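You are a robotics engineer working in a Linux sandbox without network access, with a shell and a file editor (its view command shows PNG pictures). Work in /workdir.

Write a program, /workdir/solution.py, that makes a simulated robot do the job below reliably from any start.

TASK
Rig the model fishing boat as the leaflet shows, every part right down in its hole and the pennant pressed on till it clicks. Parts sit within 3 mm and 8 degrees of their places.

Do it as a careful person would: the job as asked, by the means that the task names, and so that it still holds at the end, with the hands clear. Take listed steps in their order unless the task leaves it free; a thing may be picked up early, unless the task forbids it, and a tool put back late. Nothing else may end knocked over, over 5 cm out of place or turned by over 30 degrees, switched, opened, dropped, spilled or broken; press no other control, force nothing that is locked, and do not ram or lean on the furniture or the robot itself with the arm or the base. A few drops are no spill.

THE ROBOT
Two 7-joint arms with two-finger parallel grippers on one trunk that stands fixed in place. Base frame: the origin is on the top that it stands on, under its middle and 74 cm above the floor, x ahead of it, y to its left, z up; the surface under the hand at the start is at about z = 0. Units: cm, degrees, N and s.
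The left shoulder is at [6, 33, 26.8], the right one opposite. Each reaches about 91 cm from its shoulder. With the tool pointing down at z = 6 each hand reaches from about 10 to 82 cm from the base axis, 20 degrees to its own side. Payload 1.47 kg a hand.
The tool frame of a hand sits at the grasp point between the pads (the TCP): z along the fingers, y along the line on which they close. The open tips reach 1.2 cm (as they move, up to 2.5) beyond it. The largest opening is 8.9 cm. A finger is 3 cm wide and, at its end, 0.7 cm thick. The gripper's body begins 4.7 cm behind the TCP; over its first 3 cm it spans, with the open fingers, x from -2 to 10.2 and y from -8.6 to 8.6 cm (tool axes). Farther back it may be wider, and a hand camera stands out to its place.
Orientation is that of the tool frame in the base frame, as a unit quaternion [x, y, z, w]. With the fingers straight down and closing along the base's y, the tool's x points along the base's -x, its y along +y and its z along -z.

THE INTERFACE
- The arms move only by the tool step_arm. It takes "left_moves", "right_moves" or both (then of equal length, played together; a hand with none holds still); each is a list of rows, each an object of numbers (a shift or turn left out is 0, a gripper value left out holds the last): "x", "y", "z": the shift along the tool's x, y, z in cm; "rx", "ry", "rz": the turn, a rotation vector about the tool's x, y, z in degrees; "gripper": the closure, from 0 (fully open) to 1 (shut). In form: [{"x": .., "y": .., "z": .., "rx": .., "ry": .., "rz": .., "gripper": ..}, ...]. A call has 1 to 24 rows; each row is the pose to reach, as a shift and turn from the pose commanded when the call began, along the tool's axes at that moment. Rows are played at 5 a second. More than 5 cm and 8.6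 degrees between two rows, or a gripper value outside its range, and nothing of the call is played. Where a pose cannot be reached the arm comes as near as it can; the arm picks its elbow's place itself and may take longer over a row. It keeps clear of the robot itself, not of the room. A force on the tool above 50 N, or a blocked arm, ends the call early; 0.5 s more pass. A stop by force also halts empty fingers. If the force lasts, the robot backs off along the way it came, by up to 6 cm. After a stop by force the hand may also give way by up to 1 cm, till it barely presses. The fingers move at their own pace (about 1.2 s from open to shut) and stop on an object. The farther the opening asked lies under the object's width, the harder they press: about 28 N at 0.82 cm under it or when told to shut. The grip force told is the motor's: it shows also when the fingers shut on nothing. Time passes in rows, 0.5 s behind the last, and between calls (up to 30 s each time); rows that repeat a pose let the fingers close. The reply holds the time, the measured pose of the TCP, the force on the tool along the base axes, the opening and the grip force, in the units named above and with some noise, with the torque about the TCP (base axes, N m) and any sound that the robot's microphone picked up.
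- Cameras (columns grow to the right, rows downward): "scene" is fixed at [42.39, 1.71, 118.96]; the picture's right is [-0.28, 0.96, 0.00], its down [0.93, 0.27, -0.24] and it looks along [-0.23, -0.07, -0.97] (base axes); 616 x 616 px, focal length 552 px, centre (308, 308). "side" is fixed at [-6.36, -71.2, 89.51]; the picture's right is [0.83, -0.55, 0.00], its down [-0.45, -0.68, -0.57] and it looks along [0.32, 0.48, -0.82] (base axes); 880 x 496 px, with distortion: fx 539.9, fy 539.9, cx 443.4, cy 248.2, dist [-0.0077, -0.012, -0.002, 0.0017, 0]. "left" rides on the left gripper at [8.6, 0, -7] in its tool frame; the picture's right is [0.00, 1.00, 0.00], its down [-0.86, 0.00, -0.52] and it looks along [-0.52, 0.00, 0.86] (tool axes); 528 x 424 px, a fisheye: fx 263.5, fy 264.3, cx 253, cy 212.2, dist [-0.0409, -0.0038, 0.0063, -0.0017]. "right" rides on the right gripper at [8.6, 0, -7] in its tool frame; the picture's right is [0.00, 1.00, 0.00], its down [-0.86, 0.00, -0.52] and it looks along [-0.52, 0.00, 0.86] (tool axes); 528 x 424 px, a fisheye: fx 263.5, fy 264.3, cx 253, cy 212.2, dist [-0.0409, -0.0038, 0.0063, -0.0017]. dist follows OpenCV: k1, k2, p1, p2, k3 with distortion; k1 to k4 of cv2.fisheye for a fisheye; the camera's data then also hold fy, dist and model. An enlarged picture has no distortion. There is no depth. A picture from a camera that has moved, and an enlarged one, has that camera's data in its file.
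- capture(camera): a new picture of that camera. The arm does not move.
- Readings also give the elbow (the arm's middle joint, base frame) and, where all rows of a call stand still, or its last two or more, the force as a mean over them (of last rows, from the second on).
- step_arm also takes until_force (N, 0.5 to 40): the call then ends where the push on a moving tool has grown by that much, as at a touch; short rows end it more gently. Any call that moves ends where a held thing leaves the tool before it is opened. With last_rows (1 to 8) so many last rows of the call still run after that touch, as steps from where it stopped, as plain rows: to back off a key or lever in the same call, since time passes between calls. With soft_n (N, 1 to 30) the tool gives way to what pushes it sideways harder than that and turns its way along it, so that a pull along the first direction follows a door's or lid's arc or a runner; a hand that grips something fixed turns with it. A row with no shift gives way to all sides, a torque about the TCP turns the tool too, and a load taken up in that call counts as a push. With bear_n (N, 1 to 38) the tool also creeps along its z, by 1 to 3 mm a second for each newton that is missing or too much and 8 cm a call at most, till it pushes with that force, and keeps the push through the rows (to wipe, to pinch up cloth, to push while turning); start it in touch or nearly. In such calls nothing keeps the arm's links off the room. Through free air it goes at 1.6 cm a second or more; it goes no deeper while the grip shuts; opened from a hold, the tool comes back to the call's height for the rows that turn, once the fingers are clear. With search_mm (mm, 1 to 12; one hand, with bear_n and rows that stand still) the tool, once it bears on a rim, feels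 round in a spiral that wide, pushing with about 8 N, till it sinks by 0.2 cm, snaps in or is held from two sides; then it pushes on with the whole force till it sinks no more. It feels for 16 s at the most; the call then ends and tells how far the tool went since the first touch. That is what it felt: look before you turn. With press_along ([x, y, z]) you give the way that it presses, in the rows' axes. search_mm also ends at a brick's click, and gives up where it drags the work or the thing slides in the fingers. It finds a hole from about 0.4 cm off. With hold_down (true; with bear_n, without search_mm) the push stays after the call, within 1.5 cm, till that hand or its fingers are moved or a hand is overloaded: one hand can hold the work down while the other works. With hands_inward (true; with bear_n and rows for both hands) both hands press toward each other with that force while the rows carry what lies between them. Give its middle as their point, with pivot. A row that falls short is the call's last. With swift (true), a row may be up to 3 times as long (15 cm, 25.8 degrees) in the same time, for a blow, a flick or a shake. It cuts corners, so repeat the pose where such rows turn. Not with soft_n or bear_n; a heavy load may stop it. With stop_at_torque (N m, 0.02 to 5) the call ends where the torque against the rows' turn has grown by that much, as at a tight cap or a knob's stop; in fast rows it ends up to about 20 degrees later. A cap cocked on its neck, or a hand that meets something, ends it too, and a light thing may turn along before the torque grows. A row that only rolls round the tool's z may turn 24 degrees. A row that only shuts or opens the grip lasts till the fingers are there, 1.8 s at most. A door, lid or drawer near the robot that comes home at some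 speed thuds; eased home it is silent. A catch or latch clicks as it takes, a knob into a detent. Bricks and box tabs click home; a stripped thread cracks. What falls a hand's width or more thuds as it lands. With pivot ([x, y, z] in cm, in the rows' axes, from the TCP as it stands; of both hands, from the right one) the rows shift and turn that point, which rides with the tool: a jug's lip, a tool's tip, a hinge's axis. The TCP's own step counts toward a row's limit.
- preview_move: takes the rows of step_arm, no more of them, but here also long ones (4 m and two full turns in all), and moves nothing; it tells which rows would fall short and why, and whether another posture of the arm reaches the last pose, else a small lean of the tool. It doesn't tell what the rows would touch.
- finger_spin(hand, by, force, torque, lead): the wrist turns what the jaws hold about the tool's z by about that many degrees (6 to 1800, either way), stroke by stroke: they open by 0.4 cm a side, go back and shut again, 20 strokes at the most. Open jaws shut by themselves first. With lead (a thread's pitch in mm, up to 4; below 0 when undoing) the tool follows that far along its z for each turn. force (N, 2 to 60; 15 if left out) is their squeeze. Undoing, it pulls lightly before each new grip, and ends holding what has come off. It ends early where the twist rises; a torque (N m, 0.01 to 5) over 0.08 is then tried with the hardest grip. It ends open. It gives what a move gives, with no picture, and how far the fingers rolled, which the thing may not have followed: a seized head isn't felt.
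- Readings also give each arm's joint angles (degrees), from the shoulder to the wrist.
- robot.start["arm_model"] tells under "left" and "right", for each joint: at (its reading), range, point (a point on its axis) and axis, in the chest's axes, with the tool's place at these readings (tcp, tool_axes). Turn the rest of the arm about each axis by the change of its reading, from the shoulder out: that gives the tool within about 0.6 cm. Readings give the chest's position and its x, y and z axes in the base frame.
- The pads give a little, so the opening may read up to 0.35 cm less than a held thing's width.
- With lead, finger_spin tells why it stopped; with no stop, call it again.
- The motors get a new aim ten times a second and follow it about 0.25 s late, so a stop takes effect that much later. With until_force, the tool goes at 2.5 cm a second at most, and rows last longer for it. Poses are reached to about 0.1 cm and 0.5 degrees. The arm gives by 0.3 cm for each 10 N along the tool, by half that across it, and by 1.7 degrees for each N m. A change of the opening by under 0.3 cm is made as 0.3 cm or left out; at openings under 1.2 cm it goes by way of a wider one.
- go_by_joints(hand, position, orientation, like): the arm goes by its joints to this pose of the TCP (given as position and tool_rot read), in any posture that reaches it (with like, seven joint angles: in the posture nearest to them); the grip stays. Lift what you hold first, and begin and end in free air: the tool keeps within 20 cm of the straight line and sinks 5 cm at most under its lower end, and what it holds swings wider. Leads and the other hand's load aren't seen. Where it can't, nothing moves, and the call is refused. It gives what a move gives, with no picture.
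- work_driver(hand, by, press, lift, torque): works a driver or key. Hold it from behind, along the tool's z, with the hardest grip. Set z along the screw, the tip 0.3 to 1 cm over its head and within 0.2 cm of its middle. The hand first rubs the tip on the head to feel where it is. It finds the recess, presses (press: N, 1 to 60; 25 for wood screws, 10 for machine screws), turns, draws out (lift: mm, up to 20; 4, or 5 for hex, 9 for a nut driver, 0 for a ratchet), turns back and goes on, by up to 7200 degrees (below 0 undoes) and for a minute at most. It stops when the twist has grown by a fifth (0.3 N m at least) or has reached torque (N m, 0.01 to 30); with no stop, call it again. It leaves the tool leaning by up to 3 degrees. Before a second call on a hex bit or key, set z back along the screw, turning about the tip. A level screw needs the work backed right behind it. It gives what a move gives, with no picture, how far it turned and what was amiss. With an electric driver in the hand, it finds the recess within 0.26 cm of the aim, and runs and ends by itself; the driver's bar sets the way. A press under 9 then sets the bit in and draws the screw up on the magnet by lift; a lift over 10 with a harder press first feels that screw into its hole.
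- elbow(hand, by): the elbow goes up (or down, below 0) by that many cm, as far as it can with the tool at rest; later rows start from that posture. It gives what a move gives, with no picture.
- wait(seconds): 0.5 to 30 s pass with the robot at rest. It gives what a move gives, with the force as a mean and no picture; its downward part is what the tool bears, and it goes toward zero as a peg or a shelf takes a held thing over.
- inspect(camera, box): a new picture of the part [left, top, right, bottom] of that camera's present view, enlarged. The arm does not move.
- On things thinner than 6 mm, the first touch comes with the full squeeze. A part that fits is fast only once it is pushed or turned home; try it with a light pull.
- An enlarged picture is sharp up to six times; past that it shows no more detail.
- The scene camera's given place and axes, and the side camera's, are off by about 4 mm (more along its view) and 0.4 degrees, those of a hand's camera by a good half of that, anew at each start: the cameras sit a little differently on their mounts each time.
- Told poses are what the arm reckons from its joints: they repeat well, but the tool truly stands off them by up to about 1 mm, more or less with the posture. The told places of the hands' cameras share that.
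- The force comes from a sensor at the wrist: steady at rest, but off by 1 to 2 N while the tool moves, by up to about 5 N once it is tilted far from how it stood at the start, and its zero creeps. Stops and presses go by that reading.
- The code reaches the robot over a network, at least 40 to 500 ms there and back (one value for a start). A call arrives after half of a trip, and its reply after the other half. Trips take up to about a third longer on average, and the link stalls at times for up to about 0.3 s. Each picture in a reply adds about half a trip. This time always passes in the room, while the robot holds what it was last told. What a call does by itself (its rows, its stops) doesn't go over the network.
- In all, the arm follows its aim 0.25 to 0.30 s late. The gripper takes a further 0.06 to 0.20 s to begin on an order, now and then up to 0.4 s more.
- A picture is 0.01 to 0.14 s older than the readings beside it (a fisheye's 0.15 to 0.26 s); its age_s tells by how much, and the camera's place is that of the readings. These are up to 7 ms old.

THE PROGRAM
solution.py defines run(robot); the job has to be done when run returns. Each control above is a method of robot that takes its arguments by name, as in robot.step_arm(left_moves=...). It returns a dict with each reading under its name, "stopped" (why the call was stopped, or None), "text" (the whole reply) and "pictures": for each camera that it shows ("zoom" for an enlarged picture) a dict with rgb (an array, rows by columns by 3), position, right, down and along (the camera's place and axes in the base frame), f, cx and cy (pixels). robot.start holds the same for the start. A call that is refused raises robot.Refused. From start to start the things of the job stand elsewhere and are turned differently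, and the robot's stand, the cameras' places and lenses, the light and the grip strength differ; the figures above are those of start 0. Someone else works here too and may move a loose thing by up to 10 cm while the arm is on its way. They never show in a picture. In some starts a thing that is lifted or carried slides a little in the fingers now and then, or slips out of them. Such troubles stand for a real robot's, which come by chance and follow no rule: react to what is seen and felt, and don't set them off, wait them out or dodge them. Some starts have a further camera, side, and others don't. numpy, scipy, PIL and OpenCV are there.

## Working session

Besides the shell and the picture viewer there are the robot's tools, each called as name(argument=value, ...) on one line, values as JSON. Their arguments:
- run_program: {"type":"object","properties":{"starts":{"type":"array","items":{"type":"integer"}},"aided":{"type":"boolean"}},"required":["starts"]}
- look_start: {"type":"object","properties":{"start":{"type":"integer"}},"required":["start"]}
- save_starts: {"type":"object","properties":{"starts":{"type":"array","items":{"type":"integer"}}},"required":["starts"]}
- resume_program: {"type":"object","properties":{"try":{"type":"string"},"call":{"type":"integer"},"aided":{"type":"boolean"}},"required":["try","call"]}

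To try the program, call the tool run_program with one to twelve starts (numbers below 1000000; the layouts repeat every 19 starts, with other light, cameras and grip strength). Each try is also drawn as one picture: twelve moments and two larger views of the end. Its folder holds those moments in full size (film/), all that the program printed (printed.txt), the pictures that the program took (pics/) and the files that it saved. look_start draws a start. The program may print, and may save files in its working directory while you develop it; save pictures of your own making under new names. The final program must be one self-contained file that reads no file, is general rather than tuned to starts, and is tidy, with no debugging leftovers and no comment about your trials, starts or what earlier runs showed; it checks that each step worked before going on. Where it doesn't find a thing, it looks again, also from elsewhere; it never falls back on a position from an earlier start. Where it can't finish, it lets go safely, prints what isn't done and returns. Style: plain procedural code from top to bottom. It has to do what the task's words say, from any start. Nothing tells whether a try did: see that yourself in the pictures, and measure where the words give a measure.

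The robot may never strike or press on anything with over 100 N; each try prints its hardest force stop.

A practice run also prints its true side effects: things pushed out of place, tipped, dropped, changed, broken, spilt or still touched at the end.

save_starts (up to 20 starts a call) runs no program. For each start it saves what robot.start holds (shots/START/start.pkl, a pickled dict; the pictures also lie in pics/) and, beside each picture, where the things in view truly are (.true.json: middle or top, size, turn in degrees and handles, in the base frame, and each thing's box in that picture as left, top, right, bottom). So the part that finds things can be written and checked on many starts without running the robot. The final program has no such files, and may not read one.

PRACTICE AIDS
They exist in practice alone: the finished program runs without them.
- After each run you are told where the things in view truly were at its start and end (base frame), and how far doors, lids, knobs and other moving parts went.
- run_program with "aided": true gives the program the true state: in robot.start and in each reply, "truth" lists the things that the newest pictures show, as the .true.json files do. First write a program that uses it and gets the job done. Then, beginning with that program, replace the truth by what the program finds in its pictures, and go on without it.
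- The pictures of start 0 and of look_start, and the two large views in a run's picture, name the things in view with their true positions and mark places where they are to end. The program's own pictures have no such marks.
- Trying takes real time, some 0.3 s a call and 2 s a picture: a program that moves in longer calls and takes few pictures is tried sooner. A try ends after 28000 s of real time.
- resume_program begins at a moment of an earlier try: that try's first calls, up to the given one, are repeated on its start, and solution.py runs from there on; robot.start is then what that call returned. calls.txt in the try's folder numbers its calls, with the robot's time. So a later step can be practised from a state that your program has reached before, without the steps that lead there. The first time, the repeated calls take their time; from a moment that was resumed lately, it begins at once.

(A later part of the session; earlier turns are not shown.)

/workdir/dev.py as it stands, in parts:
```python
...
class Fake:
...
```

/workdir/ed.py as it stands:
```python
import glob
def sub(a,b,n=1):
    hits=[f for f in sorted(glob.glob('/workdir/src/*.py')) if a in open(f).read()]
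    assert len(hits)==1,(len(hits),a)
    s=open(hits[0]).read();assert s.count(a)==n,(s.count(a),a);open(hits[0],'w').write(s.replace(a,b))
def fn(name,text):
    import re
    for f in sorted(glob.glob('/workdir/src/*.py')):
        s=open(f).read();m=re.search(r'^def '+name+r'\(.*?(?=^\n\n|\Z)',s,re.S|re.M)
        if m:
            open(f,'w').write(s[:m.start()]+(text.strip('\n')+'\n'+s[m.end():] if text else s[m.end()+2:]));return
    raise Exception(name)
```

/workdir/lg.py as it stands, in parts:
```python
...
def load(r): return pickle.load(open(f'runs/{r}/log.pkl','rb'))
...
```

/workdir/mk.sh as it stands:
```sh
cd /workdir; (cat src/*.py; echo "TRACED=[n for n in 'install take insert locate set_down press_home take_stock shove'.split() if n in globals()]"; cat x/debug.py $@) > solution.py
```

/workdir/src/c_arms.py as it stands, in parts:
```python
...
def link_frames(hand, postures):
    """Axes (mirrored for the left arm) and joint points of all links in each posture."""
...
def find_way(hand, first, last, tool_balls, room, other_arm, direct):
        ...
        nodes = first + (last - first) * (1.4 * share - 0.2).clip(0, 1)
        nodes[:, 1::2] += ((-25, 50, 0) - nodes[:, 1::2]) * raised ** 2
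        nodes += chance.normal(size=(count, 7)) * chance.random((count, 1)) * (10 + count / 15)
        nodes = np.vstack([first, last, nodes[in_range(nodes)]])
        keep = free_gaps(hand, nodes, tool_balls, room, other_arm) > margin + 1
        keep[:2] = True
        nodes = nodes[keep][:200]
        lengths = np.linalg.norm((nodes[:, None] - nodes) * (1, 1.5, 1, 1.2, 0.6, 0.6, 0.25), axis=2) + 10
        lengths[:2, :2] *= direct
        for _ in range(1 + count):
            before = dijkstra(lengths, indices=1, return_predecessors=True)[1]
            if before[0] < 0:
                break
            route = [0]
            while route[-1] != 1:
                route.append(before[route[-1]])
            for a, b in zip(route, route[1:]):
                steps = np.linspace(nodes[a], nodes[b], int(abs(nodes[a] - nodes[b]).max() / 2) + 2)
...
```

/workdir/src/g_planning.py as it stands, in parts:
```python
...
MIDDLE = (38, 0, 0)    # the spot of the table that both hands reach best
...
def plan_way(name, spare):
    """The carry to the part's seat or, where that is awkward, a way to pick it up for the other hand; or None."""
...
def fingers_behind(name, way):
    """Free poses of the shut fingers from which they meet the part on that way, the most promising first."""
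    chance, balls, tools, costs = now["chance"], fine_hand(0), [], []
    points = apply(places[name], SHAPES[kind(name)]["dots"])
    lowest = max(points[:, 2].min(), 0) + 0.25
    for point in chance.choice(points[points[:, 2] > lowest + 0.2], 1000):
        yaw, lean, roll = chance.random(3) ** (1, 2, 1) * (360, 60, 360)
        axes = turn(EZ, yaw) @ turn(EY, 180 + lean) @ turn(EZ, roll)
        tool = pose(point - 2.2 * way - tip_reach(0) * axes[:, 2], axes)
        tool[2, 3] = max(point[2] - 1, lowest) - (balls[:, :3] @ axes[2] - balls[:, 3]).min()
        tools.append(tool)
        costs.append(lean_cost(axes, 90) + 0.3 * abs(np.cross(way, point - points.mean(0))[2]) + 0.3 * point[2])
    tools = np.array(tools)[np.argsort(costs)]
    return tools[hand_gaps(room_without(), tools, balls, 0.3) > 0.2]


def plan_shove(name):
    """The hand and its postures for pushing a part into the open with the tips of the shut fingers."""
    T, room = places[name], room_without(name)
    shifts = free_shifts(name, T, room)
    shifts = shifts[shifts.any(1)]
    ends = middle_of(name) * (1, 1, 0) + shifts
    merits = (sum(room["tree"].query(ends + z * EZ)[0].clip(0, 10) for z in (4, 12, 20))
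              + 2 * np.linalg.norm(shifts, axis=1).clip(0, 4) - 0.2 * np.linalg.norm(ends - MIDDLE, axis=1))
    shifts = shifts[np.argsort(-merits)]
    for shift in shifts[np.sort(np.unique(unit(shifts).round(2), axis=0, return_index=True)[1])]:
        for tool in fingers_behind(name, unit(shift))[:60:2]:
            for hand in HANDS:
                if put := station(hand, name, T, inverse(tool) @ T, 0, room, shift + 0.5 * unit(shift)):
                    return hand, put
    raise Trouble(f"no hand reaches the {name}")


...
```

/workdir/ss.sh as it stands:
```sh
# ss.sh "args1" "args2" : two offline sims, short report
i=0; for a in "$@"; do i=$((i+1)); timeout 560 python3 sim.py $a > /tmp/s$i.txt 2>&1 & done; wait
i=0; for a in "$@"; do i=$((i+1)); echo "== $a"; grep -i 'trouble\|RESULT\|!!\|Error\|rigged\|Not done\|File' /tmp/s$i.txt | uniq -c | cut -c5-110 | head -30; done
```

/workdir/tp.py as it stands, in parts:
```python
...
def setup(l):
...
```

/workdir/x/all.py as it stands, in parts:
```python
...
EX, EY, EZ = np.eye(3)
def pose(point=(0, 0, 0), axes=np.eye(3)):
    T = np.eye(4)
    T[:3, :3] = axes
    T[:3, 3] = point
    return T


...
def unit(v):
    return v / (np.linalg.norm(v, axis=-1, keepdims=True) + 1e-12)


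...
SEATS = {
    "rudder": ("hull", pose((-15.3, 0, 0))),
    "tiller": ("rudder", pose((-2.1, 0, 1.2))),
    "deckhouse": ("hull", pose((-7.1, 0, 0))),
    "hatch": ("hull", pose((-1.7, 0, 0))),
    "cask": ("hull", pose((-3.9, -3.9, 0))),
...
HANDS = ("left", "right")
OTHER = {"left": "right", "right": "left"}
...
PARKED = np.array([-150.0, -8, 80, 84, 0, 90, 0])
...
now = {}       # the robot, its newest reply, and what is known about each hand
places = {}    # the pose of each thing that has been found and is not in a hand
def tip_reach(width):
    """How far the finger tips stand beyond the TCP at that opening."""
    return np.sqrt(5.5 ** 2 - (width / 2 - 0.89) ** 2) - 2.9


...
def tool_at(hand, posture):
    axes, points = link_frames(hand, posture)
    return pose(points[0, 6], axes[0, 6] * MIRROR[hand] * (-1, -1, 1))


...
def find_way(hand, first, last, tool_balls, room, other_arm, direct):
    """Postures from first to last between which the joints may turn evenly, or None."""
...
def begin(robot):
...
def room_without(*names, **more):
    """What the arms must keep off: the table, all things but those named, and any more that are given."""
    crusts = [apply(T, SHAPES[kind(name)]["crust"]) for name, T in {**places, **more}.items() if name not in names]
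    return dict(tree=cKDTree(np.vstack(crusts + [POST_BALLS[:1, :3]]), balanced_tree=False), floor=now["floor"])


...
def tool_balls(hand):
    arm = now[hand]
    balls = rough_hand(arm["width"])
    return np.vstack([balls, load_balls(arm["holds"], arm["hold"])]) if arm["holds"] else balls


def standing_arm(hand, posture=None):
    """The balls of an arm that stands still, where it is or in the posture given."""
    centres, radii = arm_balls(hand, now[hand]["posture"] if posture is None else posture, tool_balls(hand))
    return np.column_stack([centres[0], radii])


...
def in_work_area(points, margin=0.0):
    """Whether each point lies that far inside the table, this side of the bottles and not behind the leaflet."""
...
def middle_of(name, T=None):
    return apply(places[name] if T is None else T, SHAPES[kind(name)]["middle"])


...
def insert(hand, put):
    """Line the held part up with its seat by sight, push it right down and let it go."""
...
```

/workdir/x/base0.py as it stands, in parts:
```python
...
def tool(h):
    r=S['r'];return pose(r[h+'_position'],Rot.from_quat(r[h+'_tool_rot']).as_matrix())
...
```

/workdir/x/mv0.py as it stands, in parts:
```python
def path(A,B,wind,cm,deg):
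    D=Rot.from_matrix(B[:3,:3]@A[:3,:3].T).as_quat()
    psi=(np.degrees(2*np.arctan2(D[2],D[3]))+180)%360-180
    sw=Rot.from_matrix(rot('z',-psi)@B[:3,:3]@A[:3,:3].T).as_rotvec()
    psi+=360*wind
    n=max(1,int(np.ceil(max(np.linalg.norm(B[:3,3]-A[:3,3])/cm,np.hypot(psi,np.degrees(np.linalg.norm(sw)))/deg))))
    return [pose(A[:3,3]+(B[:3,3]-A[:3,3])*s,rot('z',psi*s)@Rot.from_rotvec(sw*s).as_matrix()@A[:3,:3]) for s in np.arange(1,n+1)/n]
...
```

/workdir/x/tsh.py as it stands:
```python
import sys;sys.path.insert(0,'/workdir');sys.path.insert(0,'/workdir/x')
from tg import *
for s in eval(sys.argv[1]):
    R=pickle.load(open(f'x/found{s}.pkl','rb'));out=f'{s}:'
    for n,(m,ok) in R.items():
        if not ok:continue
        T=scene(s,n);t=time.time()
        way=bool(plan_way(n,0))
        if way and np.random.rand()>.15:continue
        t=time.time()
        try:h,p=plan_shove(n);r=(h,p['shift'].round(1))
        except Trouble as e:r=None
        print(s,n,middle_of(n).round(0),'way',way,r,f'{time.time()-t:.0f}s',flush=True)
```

run_program(starts=[3,7], aided=true)

```text
start 3: the program ran to its end; ended at 2011 s after 789 calls; force stops 0; side effects: none; picture: runs/037_start3/film.png
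truly, at the start (base frame, cm): model boat hull middle [16.4, 2.5, 4.0], turned -74.0 degrees; red mainsail middle [47.1, 36.6, 11.1], turned -89.0 degrees; white jib middle [41.6, 37.1, 8.8], turned -89.0 degrees; yellow mizzen sail middle [36.1, 34.0, 8.2], turned -89.0 degrees; fishing pole middle [30.5, 43.1, 9.8], turned -89.0 degrees; fishing pole middle [36.0, 43.2, 9.8], turned -89.0 degrees; deckhouse middle [43.1, 2.1, 1.9], turned 58.0 degrees; hatch cover middle [34.0, -9.1, 1.2], turned -126.0 degrees; windlass middle [18.2, -26.1, 1.6], turned 168.0 degrees; little cask middle [31.3, -22.7, 1.8], turned 124.0 degrees; rudder middle [30.7, 32.6, 5.1], turned -89.0 degrees; tiller middle [26.6, -30.7, 3.1], turned -88.0 degrees; blue pennant middle [26.7, -37.7, 3.4], turned -88.0 degrees; leaflet middle [58.9, 3.9, 13.3], turned -95.0 degrees; fittings rack middle [33.6, -34.0, 1.7], turned -88.0 degrees; brown gift bottle middle [39.0, -49.5, 8.3], turned -76.0 degrees
truly, at the end (base frame, cm): model boat hull middle [16.4, 2.5, 4.0], turned -74.0 degrees; red mainsail middle [47.3, 36.6, 11.1], turned -89.0 degrees; white jib middle [20.0, -10.3, 14.4], turned -74.0 degrees; yellow mizzen sail middle [12.4, 16.6, 13.8], turned -74.0 degrees; fishing pole middle [13.7, -1.8, 15.4], turned 4.0 degrees; fishing pole middle [35.9, 43.2, 9.8], turned -89.0 degrees; deckhouse middle [14.5, 9.4, 8.7], turned 106.0 degrees; hatch cover middle [34.0, -9.1, 1.2], turned -126.0 degrees; windlass middle [18.2, -26.1, 1.6], turned 168.0 degrees; little cask middle [11.5, 5.2, 8.6], turned -39.0 degrees; rudder middle [11.7, 19.1, 6.0], turned -74.0 degrees; tiller middle [26.6, -30.7, 3.1], turned -88.0 degrees; blue pennant middle [26.7, -37.7, 3.4], turned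 -88.0 degrees; bottle carrier middle [26.0, -77.0, 11.2], turned -90.0 degrees; yellow gift bottle middle [22.0, -58.3, 8.3], turned -100.0 degrees; yellow gift bottle middle [30.5, -58.3, 8.3], turned -88.0 degrees

start 7: the program ran to its end; ended at 6203 s after 1711 calls; force stops 0; side effects: boat mizzen on the floor; picture: runs/037_start7/film.png
truly, at the start (base frame, cm): model boat hull middle [23.9, 11.1, 4.0], turned -147.0 degrees; red mainsail middle [33.6, 40.8, 11.1], turned -122.0 degrees; white jib middle [29.3, 44.3, 8.8], turned -122.0 degrees; yellow mizzen sail middle [23.0, 44.7, 8.2], turned -122.0 degrees; fishing pole middle [23.3, 55.4, 9.8], turned -122.0 degrees; fishing pole middle [28.0, 52.5, 9.8], turned -122.0 degrees; deckhouse middle [32.7, -11.3, 1.9], turned -26.0 degrees; hatch cover middle [47.9, -20.7, 1.2], turned 84.0 degrees; windlass middle [25.1, -12.8, 1.6], turned 49.0 degrees; little cask middle [18.2, -14.9, 1.8], turned -29.0 degrees; rudder middle [17.7, 46.5, 5.1], turned -122.0 degrees; tiller middle [23.2, -23.5, 3.1], turned -82.0 degrees; blue pennant middle [24.2, -30.5, 3.4], turned -82.0 degrees; leaflet middle [59.4, 14.8, 13.3], turned -75.0 degrees; fittings rack middle [30.6, -26.0, 1.7], turned -82.0 degrees; brown gift bottle middle [39.0, -39.5, 8.3], turned -76.0 degrees
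truly, at the end (base frame, cm): model boat hull middle [23.8, 11.1, 4.0], turned -147.0 degrees; red mainsail middle [33.4, 40.9, 11.1], turned -122.0 degrees; white jib middle [12.6, 4.0, 14.4], turned -148.0 degrees; yellow mizzen sail middle [65.7, 86.2, -73.6], turned -36.0 degrees; fishing pole middle [18.8, 12.4, 15.4], turned -52.0 degrees; fishing pole middle [27.9, 52.5, 9.8], turned -122.0 degrees; deckhouse middle [29.8, 14.9, 8.7], turned -147.0 degrees; hatch cover middle [47.9, -20.7, 1.2], turned 84.0 degrees; windlass middle [25.1, -12.8, 1.6], turned 49.0 degrees; little cask middle [25.0, 16.5, 8.6], turned 108.0 degrees; rudder middle [38.4, 20.4, 6.0], turned -147.0 degrees; tiller middle [23.2, -23.5, 3.1], turned -82.0 degrees; blue pennant middle [24.2, -30.5, 3.4], turned -82.0 degrees; bottle carrier middle [26.0, -67.0, 11.2], turned -90.0 degrees; short divider middle [35.4, -92.5, 3.6], turned -90.0 degrees
```

```bash
cd /workdir; for s in 3 7; do echo == $s; grep -E "Trouble" runs/037_start$s/printed.txt | cut -c1-110; done
```

```text
== 3
Trouble: the rudder is DROPPED 0.7.
Trouble: DRAG rudder from [21.  17.2  0.5] wanted [ 1.6 -0.7  0. ] got [ 1.  -0.5 -0. ]
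Trouble: DRAG rudder from [22.  16.7  0.5] wanted [ 1.5 -0.7  0. ] got [ 0.5 -0.2 -0. ]
Trouble: DRAG rudder from [22.4 16.6  0.5] wanted [ 3.2 -3.2  0. ] got [ 2.  -1.6  0. ]
Trouble: the deckhouse is DROPPED 0.3.
Trouble: DRAG deckhouse from [24.9  5.9  1.9] wanted [ 7.9 -3.2  0.1] got [ 0.9 -1.7  0.1]
Trouble: the cask is DROPPED 0.3.
Trouble: DRAG cask from [ 36.9 -19.3   0.9] wanted [4.2 1.7 0.1] got [2.7 2.1 0. ]
Trouble: the mizzen is DROPPED 0.4.
Trouble: DRAG mizzen from [28.1 24.4  1.9] wanted [  4.6 -11.1   0. ] got [  2.3 -10.6  -1.4]
Trouble: the jib is DROPPED 0.4.
Trouble: DRAG jib from [46.6 13.   0.3] wanted [-3.5 -3.5  0.1] got [-0.6 -0.7  0. ]
Trouble: the pole 1 is DROPPED 0.5.
Trouble: DRAG pole 1 from [44.3 25.3  2.1] wanted [ -4.6 -11.2   0. ] got [ 0.  -0.1 -0. ]
== 7
Trouble: the rudder is DROPPED 0.4.
Trouble: DRAG rudder from [26.1 56.8  2.7] wanted [8.5 8.5 0. ] got [0. 0. 0.]
Trouble: the deckhouse has slipped out.
Trouble: DRAG deckhouse from [30.6 -2.   2. ] wanted [ 7.4  3.1 -0. ] got [ 5.5  4.  -0.1]
Trouble: the cask is not where it should be.
Trouble: the cask is DROPPED 0.4.
Trouble: DRAG cask from [25.6  2.9  0.9] wanted [ 0.7 -0.3  0.1] got [ 0.5 -0.1  0. ]
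Trouble: the mizzen is DROPPED 0.7.
Trouble: the mizzen is nowhere to be seen.
Trouble: the mizzen is nowhere to be seen.
Trouble: the mizzen is nowhere to be seen.
Trouble: the mizzen is nowhere to be seen.
Trouble: the mizzen is nowhere to be seen.
Trouble: FAILED mizzen
Trouble: the jib is DROPPED 0.7.
Trouble: DRAG jib from [36.5 34.1  1.6] wanted [-0.  -5.5 -0. ] got [0. 0. 0.]
Trouble: the pole 1 is DROPPED 0.4.
Trouble: DRAG pole 1 from [28.9 45.2  2.9] wanted [ 8.5  8.5 -0. ] got [ 0.  0. -0.]
Trouble: the pole 1 has slipped out.
```

```bash
cd /workdir && f=runs/037_start7/printed.txt; grep -B6 "mizzen is DROPPED" $f | cut -c1-130; grep -A9 "^> shove pole" $f | cut -c1-150;  grep -A9 "^> shove rudder" $f | cut -c1-150; grep -A9 "^> shove jib" $f | cut -c1-150; ls runs/037_start7
```

```text
  fit277 mizzen p[121, 122] sup 0.91 d [-0.02 -0.17  0.05] r [ 0.1 -0.1  0.2]
  #394 t1195 step l [21.33, 41.99, 13.12] F[-1.4, 0.0, 0.2] w0.68   
  #395 t1199 step l [21.34, 41.95, 20.65] F[-1.4, 0.0, -0.1] w0.68 {'until_force': 20}  
  #396 t1201 go_b l [21.24, 40.21, 23.31] F[-1.4, 0.1, -0.3] w0.68   
  #397 t1202 go_b l [35.86, 47.67, 42.15] F[-1.2, 0.4, -0.1] w0.68   
  #398 t1204 step l [35.86, 47.67, 42.15] F[-1.3, 0.4, 0.0] w2.68   ['heard: thud, thud']
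Trouble: the mizzen is DROPPED 0.7.
> shove pole 1 [6294s]
  #1431 t5324 step l [28.0, 43.48, 33.54] F[-1.9, 0.0, -1.1] w0.0   
  #1432 t5326 go_b l [35.38, 48.06, 26.65] F[-2.2, -0.4, -1.2] w0.0   
  #1433 t5328 go_b l [35.22, 50.55, 9.96] F[-2.2, -0.7, -1.3] w0.0   
  #1434 t5331 step l [32.26, 48.42, 7.12] F[-2.0, -0.5, -1.1] w0.0 {'until_force': 6}  
  #1435 t5337 step l [40.82, 56.99, 7.12] F[-2.3, -0.8, -1.3] w0.0 {'until_force': 3}  
  #1436 t5338 step l [40.49, 56.62, 7.16] F[-2.3, -0.6, -1.1] w0.0   
  #1437 t5341 step l [43.43, 58.64, 9.97] F[-2.4, -0.6, -1.3] w0.0 {'until_force': 20}  
> locate pole 1 [6323s]
  #1438 t5342 go_b l [47.92, 58.83, 30.39] F[-1.8, -0.5, -0.8] w0.0   
> shove rudder [184s]
  #57 t179 step l [28.3, 47.43, 27.96] F[0.2, 0.1, -0.2] w0.0   
  #58 t182 go_b l [47.77, 52.41, 19.64] F[0.3, 0.1, -0.2] w0.0   
  #59 t184 go_b l [32.01, 56.75, 7.82] F[0.0, -0.6, -0.4] w0.0   
  #60 t187 step l [28.15, 56.72, 5.44] F[-0.3, -0.8, -0.3] w0.0 {'until_force': 6}  
  #61 t193 step l [36.64, 65.15, 5.42] F[-0.1, -0.8, -0.5] w0.0 {'until_force': 3}  
  #62 t194 step l [36.34, 64.77, 5.43] F[-0.1, -0.7, -0.4] w0.0   
  #63 t197 step l [40.1, 64.95, 7.81] F[0.0, -0.7, -0.4] w0.0 {'until_force': 20}  
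> locate rudder [210s]
  #64 t199 go_b l [48.24, 63.56, 25.1] F[0.0, -0.4, -0.2] w0.0   
> shove jib [5510s]
  #1189 t4603 step l [38.7, 21.83, 31.46] F[-2.3, 0.2, -0.4] w0.0   
  #1190 t4605 go_b l [49.02, 26.88, 34.95] F[-2.4, 0.2, -0.4] w0.0   
  #1191 t4607 go_b l [48.52, 54.48, 13.48] F[-2.8, -0.3, -0.9] w0.0   
  #1192 t4609 go_b l [42.47, 46.71, 8.77] F[-3.1, -0.5, -0.4] w0.0   
  #1193 t4613 step l [39.98, 42.35, 5.34] F[-3.1, -0.4, -0.4] w0.0 {'until_force': 6}  
  #1194 t4616 step l [39.92, 36.96, 5.26] F[-2.9, -0.4, -0.5] w0.0 {'until_force': 3}  
  #1195 t4617 step l [39.89, 37.43, 5.27] F[-3.0, -0.6, -0.5] w0.0   
  #1196 t4620 step l [42.41, 41.68, 8.74] F[-3.2, -0.7, -0.6] w0.0 {'until_force': 20}  
> locate jib [5532s]
calls.txt
film
film.png
log.pkl
pics
printed.txt
solution.py
```

```bash
cd /workdir && cat > /tmp/e.py <<'EOF'
from ed import *
sub('''        tool = pose(point - 2.2 * way - tip_reach(0) * axes[:, 2], axes)
        tool[2, 3] = max(point[2] - 1, lowest) - (balls[:, :3] @ axes[2] - balls[:, 3]).min()
        tools.append(tool)
''','''        soles = balls[:, :3] @ axes.T - balls[:, 3:] * EZ
        sole = soles[soles[:, 2] < soles[:, 2].min() + 0.05].mean(0)
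        tools.append(pose(np.r_[point[:2], max(point[2] - 1, lowest)] - chance.uniform(1, 3) * way - sole, axes))
''')
sub('''    for point in chance.choice(points[points[:, 2] > lowest + 0.2], 1000):
''','''    offsets = abs(np.cross(way, points - points.mean(0))[:, 2])
    for point in chance.choice(points[(points[:, 2] > lowest + 0.2) & (offsets < 0.7 * offsets.max())], 1000):
''')
sub('''    shifts = shifts[shifts.any(1)]
    ends = middle_of(name) * (1, 1, 0) + shifts
''','''    shifts = shifts[(shifts.any(1) & in_work_area(start + shifts, 15)) | (shifts @ (MIDDLE - start) > 0)]
    ends = start + shifts
''')
sub('''    T, room = places[name], room_without(name)
    shifts = free''','''    T, room, start = places[name], room_without(name), middle_of(name) * (1, 1, 0)
    shifts = free''')
sub("shift + 0.5 * unit(shift)):", "shift + unit(shift)):")
EOF
PYTHONPATH=. python3 /tmp/e.py; sh mk.sh; (python3 x/tsh.py "[0,3,7,8]" > /tmp/o1 2>&1 & python3 x/tsh.py "[11,13,16,17]" > /tmp/o2 2>&1; wait); cat /tmp/o1 /tmp/o2 | grep -v "way True ('" | tail -40; cat tp.py; cat two.sh
```

```text
3 cask [1. 7. 1.] way False ('left', array([ 0.6, -1.4,  0. ])) 4s
7 mizzen [22. 24.  0.] way False ('left', array([0., 5., 0.])) 1s
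7 pole 1 [14. 13.  0.] way False ('left', array([-5.7,  5.7,  0. ])) 0s
7 pennant [24. 10.  9.] way False None 4s
8 rudder [24. 21.  0.] way False ('left', array([12.5,  0. ,  0. ])) 2s
11 rudder [19. 35.  2.] way False ('left', array([ 1.1, -2.8,  0. ])) 5s
11 jib [38. 11.  5.] way False ('left', array([ 0. , 12.5,  0. ])) 3s
11 pole 2 [55. 13.  1.] way False ('left', array([0.8, 1.8, 0. ])) 4s
13 tiller [33. 14.  1.] way False ('left', array([ -0., -10.,   0.])) 1s
13 pennant [23. 18.  9.] way False ('left', array([ -4.8, -11.5,   0. ])) 1s
16 tiller [ 29. -14.   3.] way False ('left', array([-12.5,   0. ,   0. ])) 2s
17 tiller [31. -4.  3.] way False ('left', array([-10.2,  -4.2,   0. ])) 1s
17 windlass [17.  4.  1.] way False ('left', array([-0. , -6.5,  0. ])) 0s
17 mainsail [34. 18.  5.] way False ('left', array([9.7, 4. , 0. ])) 1s
17 jib [10. 21.  0.] way False ('right', array([-2.3, -1. ,  0. ])) 1s
from dev import *
import sys
def setup(l):
    begin(Fake(l));places.update(pickle.load(open(f'x/places{l}.pkl','rb')));now['floor']=0
    tr=truth(l)
    for n,z in zip(TOPS,(8,2.4,2.4)):places[n]=pose(np.r_[places[n][:2,3],z],turn(EZ,np.degrees(np.arctan2(places[n][1,0],places[n][0,0]))))
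    places.update({n:places[r]@T for n,(r,T) in SLOTS.items() if n not in FITTINGS})
    for n in FITTINGS:
        if n in tr: places[n]=tr[n]
    for k,r,c,n in((14,'023_start52',433,'cask'),(5,'023_start43',110,'deckhouse')):
        if l==k: places[n]=pickle.load(open(f'x/lying{l}.pkl','rb'))
def lean(T): return np.degrees(np.arccos(np.clip(-T[2,2],-1,1)))
if __name__=='__main__':
  sys.path.insert(0,'x');from tl import chain;import re
  for l in eval(sys.argv[1]):
    setup(l);s=f'L{l}';T0=time.time()
    for n,(on,seat) in SEATS.items():
        c=chain(n);m=re.fullmatch(r' \[. ([\d.]+) [^]]*\] ok',c)
        if not m or float(m[1])>2.6:s+=f' | {n[:4]}{c}'
        places[n]=places[on]@seat
    print(s,f'{time.time()-T0:.0f}s',flush=True)
python3 $1 "range(0,19,2)" > v/o1.txt 2>&1 & python3 $1 "range(1,19,2)" > v/o2.txt 2>&1; wait; cat v/o1.txt v/o2.txt
```

```bash
cd /workdir && cat > x/tw.py <<'EOF'
import sys;sys.path.insert(0,'/workdir')
from tp import *
import os
cv2.setNumThreads(1)
if not os.path.exists('x/carries.pkl'):
  C=[]
  for l in range(19):
    setup(l)
    for n,(on,seat) in SEATS.items():
        p=plan_way(n,0)
        if p and p['put']:C.append((l,n,dict(places),p))
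        places[n]=places[on]@seat
  pickle.dump(C,open('x/carries.pkl','wb'))
R=[]
for l,n,pl,p in pickle.load(open('x/carries.pkl','rb')):
    begin(Fake(l));places.update(pl);now['floor']=0;del places[n];h=p['hand'];now['chance']=np.random.default_rng(len(R))
    for k in HANDS:now[k].update(posture=PARKED.copy(),tool=tool_at(k,PARKED))
    now[h].update(holds=n,hold=p['pick']['hold'],width=p['width']);room=room_without();t=time.time()
    w=find_way(h,p['pick']['up'],p['put']['up'],tool_balls(h),room,standing_arm(OTHER[h]),True);t=time.time()-t
    if w is None:print(l,n,'none');continue
    P=np.array([middle_of(n,tool_at(h,q)@p['pick']['hold']) for a,b in zip(w,w[1:]) for q in np.linspace(a,b,20)])
    R.append((P[:,2].max()-P[[0,-1],2].max(),np.linalg.norm(np.diff(P,axis=0),axis=1).sum()-np.linalg.norm(P[0]-P[-1]),1-in_work_area(P,8).all(),abs(np.diff(w,axis=0)).max(1).sum(),len(w)-1,t))
R=np.array(R);print(len(R),'rise extra off joint hops t');print(R.mean(0).round(2));print(np.percentile(R,[50,90,100],axis=0).round(1))
EOF
time python3 x/tw.py
```

```text
224 rise extra off joint hops t
[  2.71   9.83   0.06 117.02   1.48   0.06]
[[  0.    3.6   0.  102.9   1.    0. ]
 [  8.8  20.6   0.  212.7   2.    0.1]
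 [ 76.4 158.6   1.  305.2   3.    1.3]]
real	3m18.895s
user	3m12.297s
sys	0m0.347s
```

```bash
cd /workdir && cp src/c_arms.py /tmp/c0.py && for k in 3 8; do cp /tmp/c0.py src/c_arms.py; cat > /tmp/e.py <<EOF
from ed import *
sub('''        lengths[:2, :2] *= direct
''','''        tools = link_frames(hand, nodes)[1][:, 6]
        lengths += $k * np.linalg.norm((tools[:, None] - tools) * (1, 1, 2), axis=2)
        lengths[:2, :2] *= direct
''')
EOF
PYTHONPATH=. python3 /tmp/e.py; sh mk.sh; python3 x/tw.py; done
```

```text
224 rise extra off joint hops t
[  2.01   8.2    0.04 117.98   1.52   0.06]
[[  0.    3.1   0.  103.4   1.    0. ]
 [  6.3  15.5   0.  216.5   3.    0.1]
 [ 76.4 128.9   1.  341.4   3.    1.2]]
224 rise extra off joint hops t
[  2.02   7.99   0.04 118.56   1.54   0.07]
[[  0.    3.1   0.  105.2   1.    0. ]
 [  6.2  14.2   0.  214.9   3.    0.1]
 [ 76.4 148.1   1.  341.4   4.    1.9]]
```

```bash
cd /workdir && sed -i 's/lengths += 8 \*/lengths += 4 */' src/c_arms.py && sh mk.sh && sed -i 's/^R=np.array(R)/    if R[-1][0]>10 or R[-1][2]:print(l,n,h[0],np.round(R[-1][:3]),p["pick"]["up"].round(),p["put"]["up"].round(),round(p["cost"],1))\nR=np.array(R)/' x/tw.py && python3 x/tw.py | tr -s ' '
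```

```text
0 rudder r [21. 27. 0.] [67. 47. 13. 56. -9. 78. 99.] [ 81. -48. -34. 149. -25. 75. -136.] 2.7
0 cask r [28. 78. 1.] [ 35. -53. -48. 145. 143. -80. 38.] [ 22. -19. 30. 138. 11. 59. 26.] 2.4
0 pole 1 l [0. 1. 1.] [-20. -40. 9. 147. -8. 79. 116.] [ 45. -16. 0. 93. 14. 109. -111.] 0.6
1 rudder l [13. 48. 0.] [-55. -39. -23. 152. -0. 70. 71.] [112. -76. -31. 156. -24. 110. 27.] 4.2
1 deckhouse l [12. 60. 0.] [ 134. 11. -101. 144. 24. 30. 154.] [ -74. 53. 79. 131. -4. 105. -128.] 4.2
1 pole 1 l [ 0. 11. 1.] [-50. -27. -8. 141. -19. 58. 65.] [ 3. -29. 18. 103. -7. 106. 92.] 0.5
3 tiller r [17. 52. 0.] [105. -52. -66. 156. 127. -65. -11.] [110. 13. -29. 108. 7. 61. 153.] 3.0
4 rudder r [ 76. 129. 0.] [ 69. 49. 10. 53. 7. 73. 107.] [ 54. -41. -14. 154. -22. 56. -131.] 3.6
4 windlass r [18. 58. 1.] [ 46. -48. -43. 166. 144. -58. -110.] [ 36. 6. 24. 117. -3. 57. -33.] 2.7
4 mizzen r [11. 9. 0.] [ 71. 20. 6. 95. -18. 40. 32.] [-38. -45. 72. 117. 14. 92. 108.] 1.0
4 pole 1 l [ 0. 15. 1.] [-20. -46. 4. 152. -12. 77. 101.] [ 43. -5. -8. 82. 14. 107. -106.] 0.6
6 rudder l [14. 52. 1.] [-19. -19. -58. 134. -19. 58. -61.] [ 22. -19. -56. 127. -17. 65. -94.] 2.4
6 mizzen l [12. 12. 0.] [-57. -23. -12. 136. -12. 55. 32.] [-27. -35. -16. 143. -4. 57. -18.] 0.4
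6 jib l [11. 22. 0.] [ 50. -63. -87. 93. -50. 99. -121.] [-83. -54. 14. 139. -1. 102. 126.] 1.8
7 rudder l [ 11. 120. 1.] [ 32. -54. -44. 154. 144. -74. -19.] [-10. -29. 29. 140. 15. 66. 132.] 3.6
7 pole 1 l [ 3. 34. 1.] [-36. -42. -24. 150. -1. 69. -86.] [ 29. -49. 8. 117. 18. 101. -48.] 0.7
8 rudder r [6. 8. 1.] [ 45. 44. 36. 82. 6. 23. -44.] [ 6. 21. 76. 117. 26. 69. -111.] 3.1
16 rudder l [14. 29. 0.] [ 27. -73. -41. 161. -39. 88. -16.] [ 32. 6. 32. 111. -3. 64. -120.] 2.8
224 rise extra off joint hops t
[ 1.95 7.85 0.04 117.73 1.52 0.08]
[[ 0. 3.1 0. 102.9 1. 0. ]
 [ 6.2 14.9 0. 214.9 3. 0.2]
 [ 76.4 128.9 1. 341.4 4. 1.6]]
```

```bash
cd /workdir && sh mk.sh; sh ss.sh "14 only=cask" "4 only=mizzen,jib drop=mizzen,jib" 2>&1 | tail -12 | cut -c1-200
```

```text
== 14 only=cask
  1 Trouble: the cask has slid in the fingers.
  1 Not done: windlass, mizzen, mainsail, jib, pole 1, pole 2, pennant.
  1 RESULT 14 missing [] bumps 0 calls 132
== 4 only=mizzen,jib drop=mizzen,jib
  1   !!PUT mizzen [45.35 22.05  0.76] [ 0.04 -1.   -0.03]
  1 Trouble: the mizzen has slipped out.
  1   !!PUT jib [43.41 52.18  0.87] [-0.06 -1.   -0.08]
  1 Trouble: the jib has slipped out.
  1 Not done: mainsail, pole 1, pole 2, pennant.
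  1 RESULT 4 missing [] bumps 0 calls 228
```

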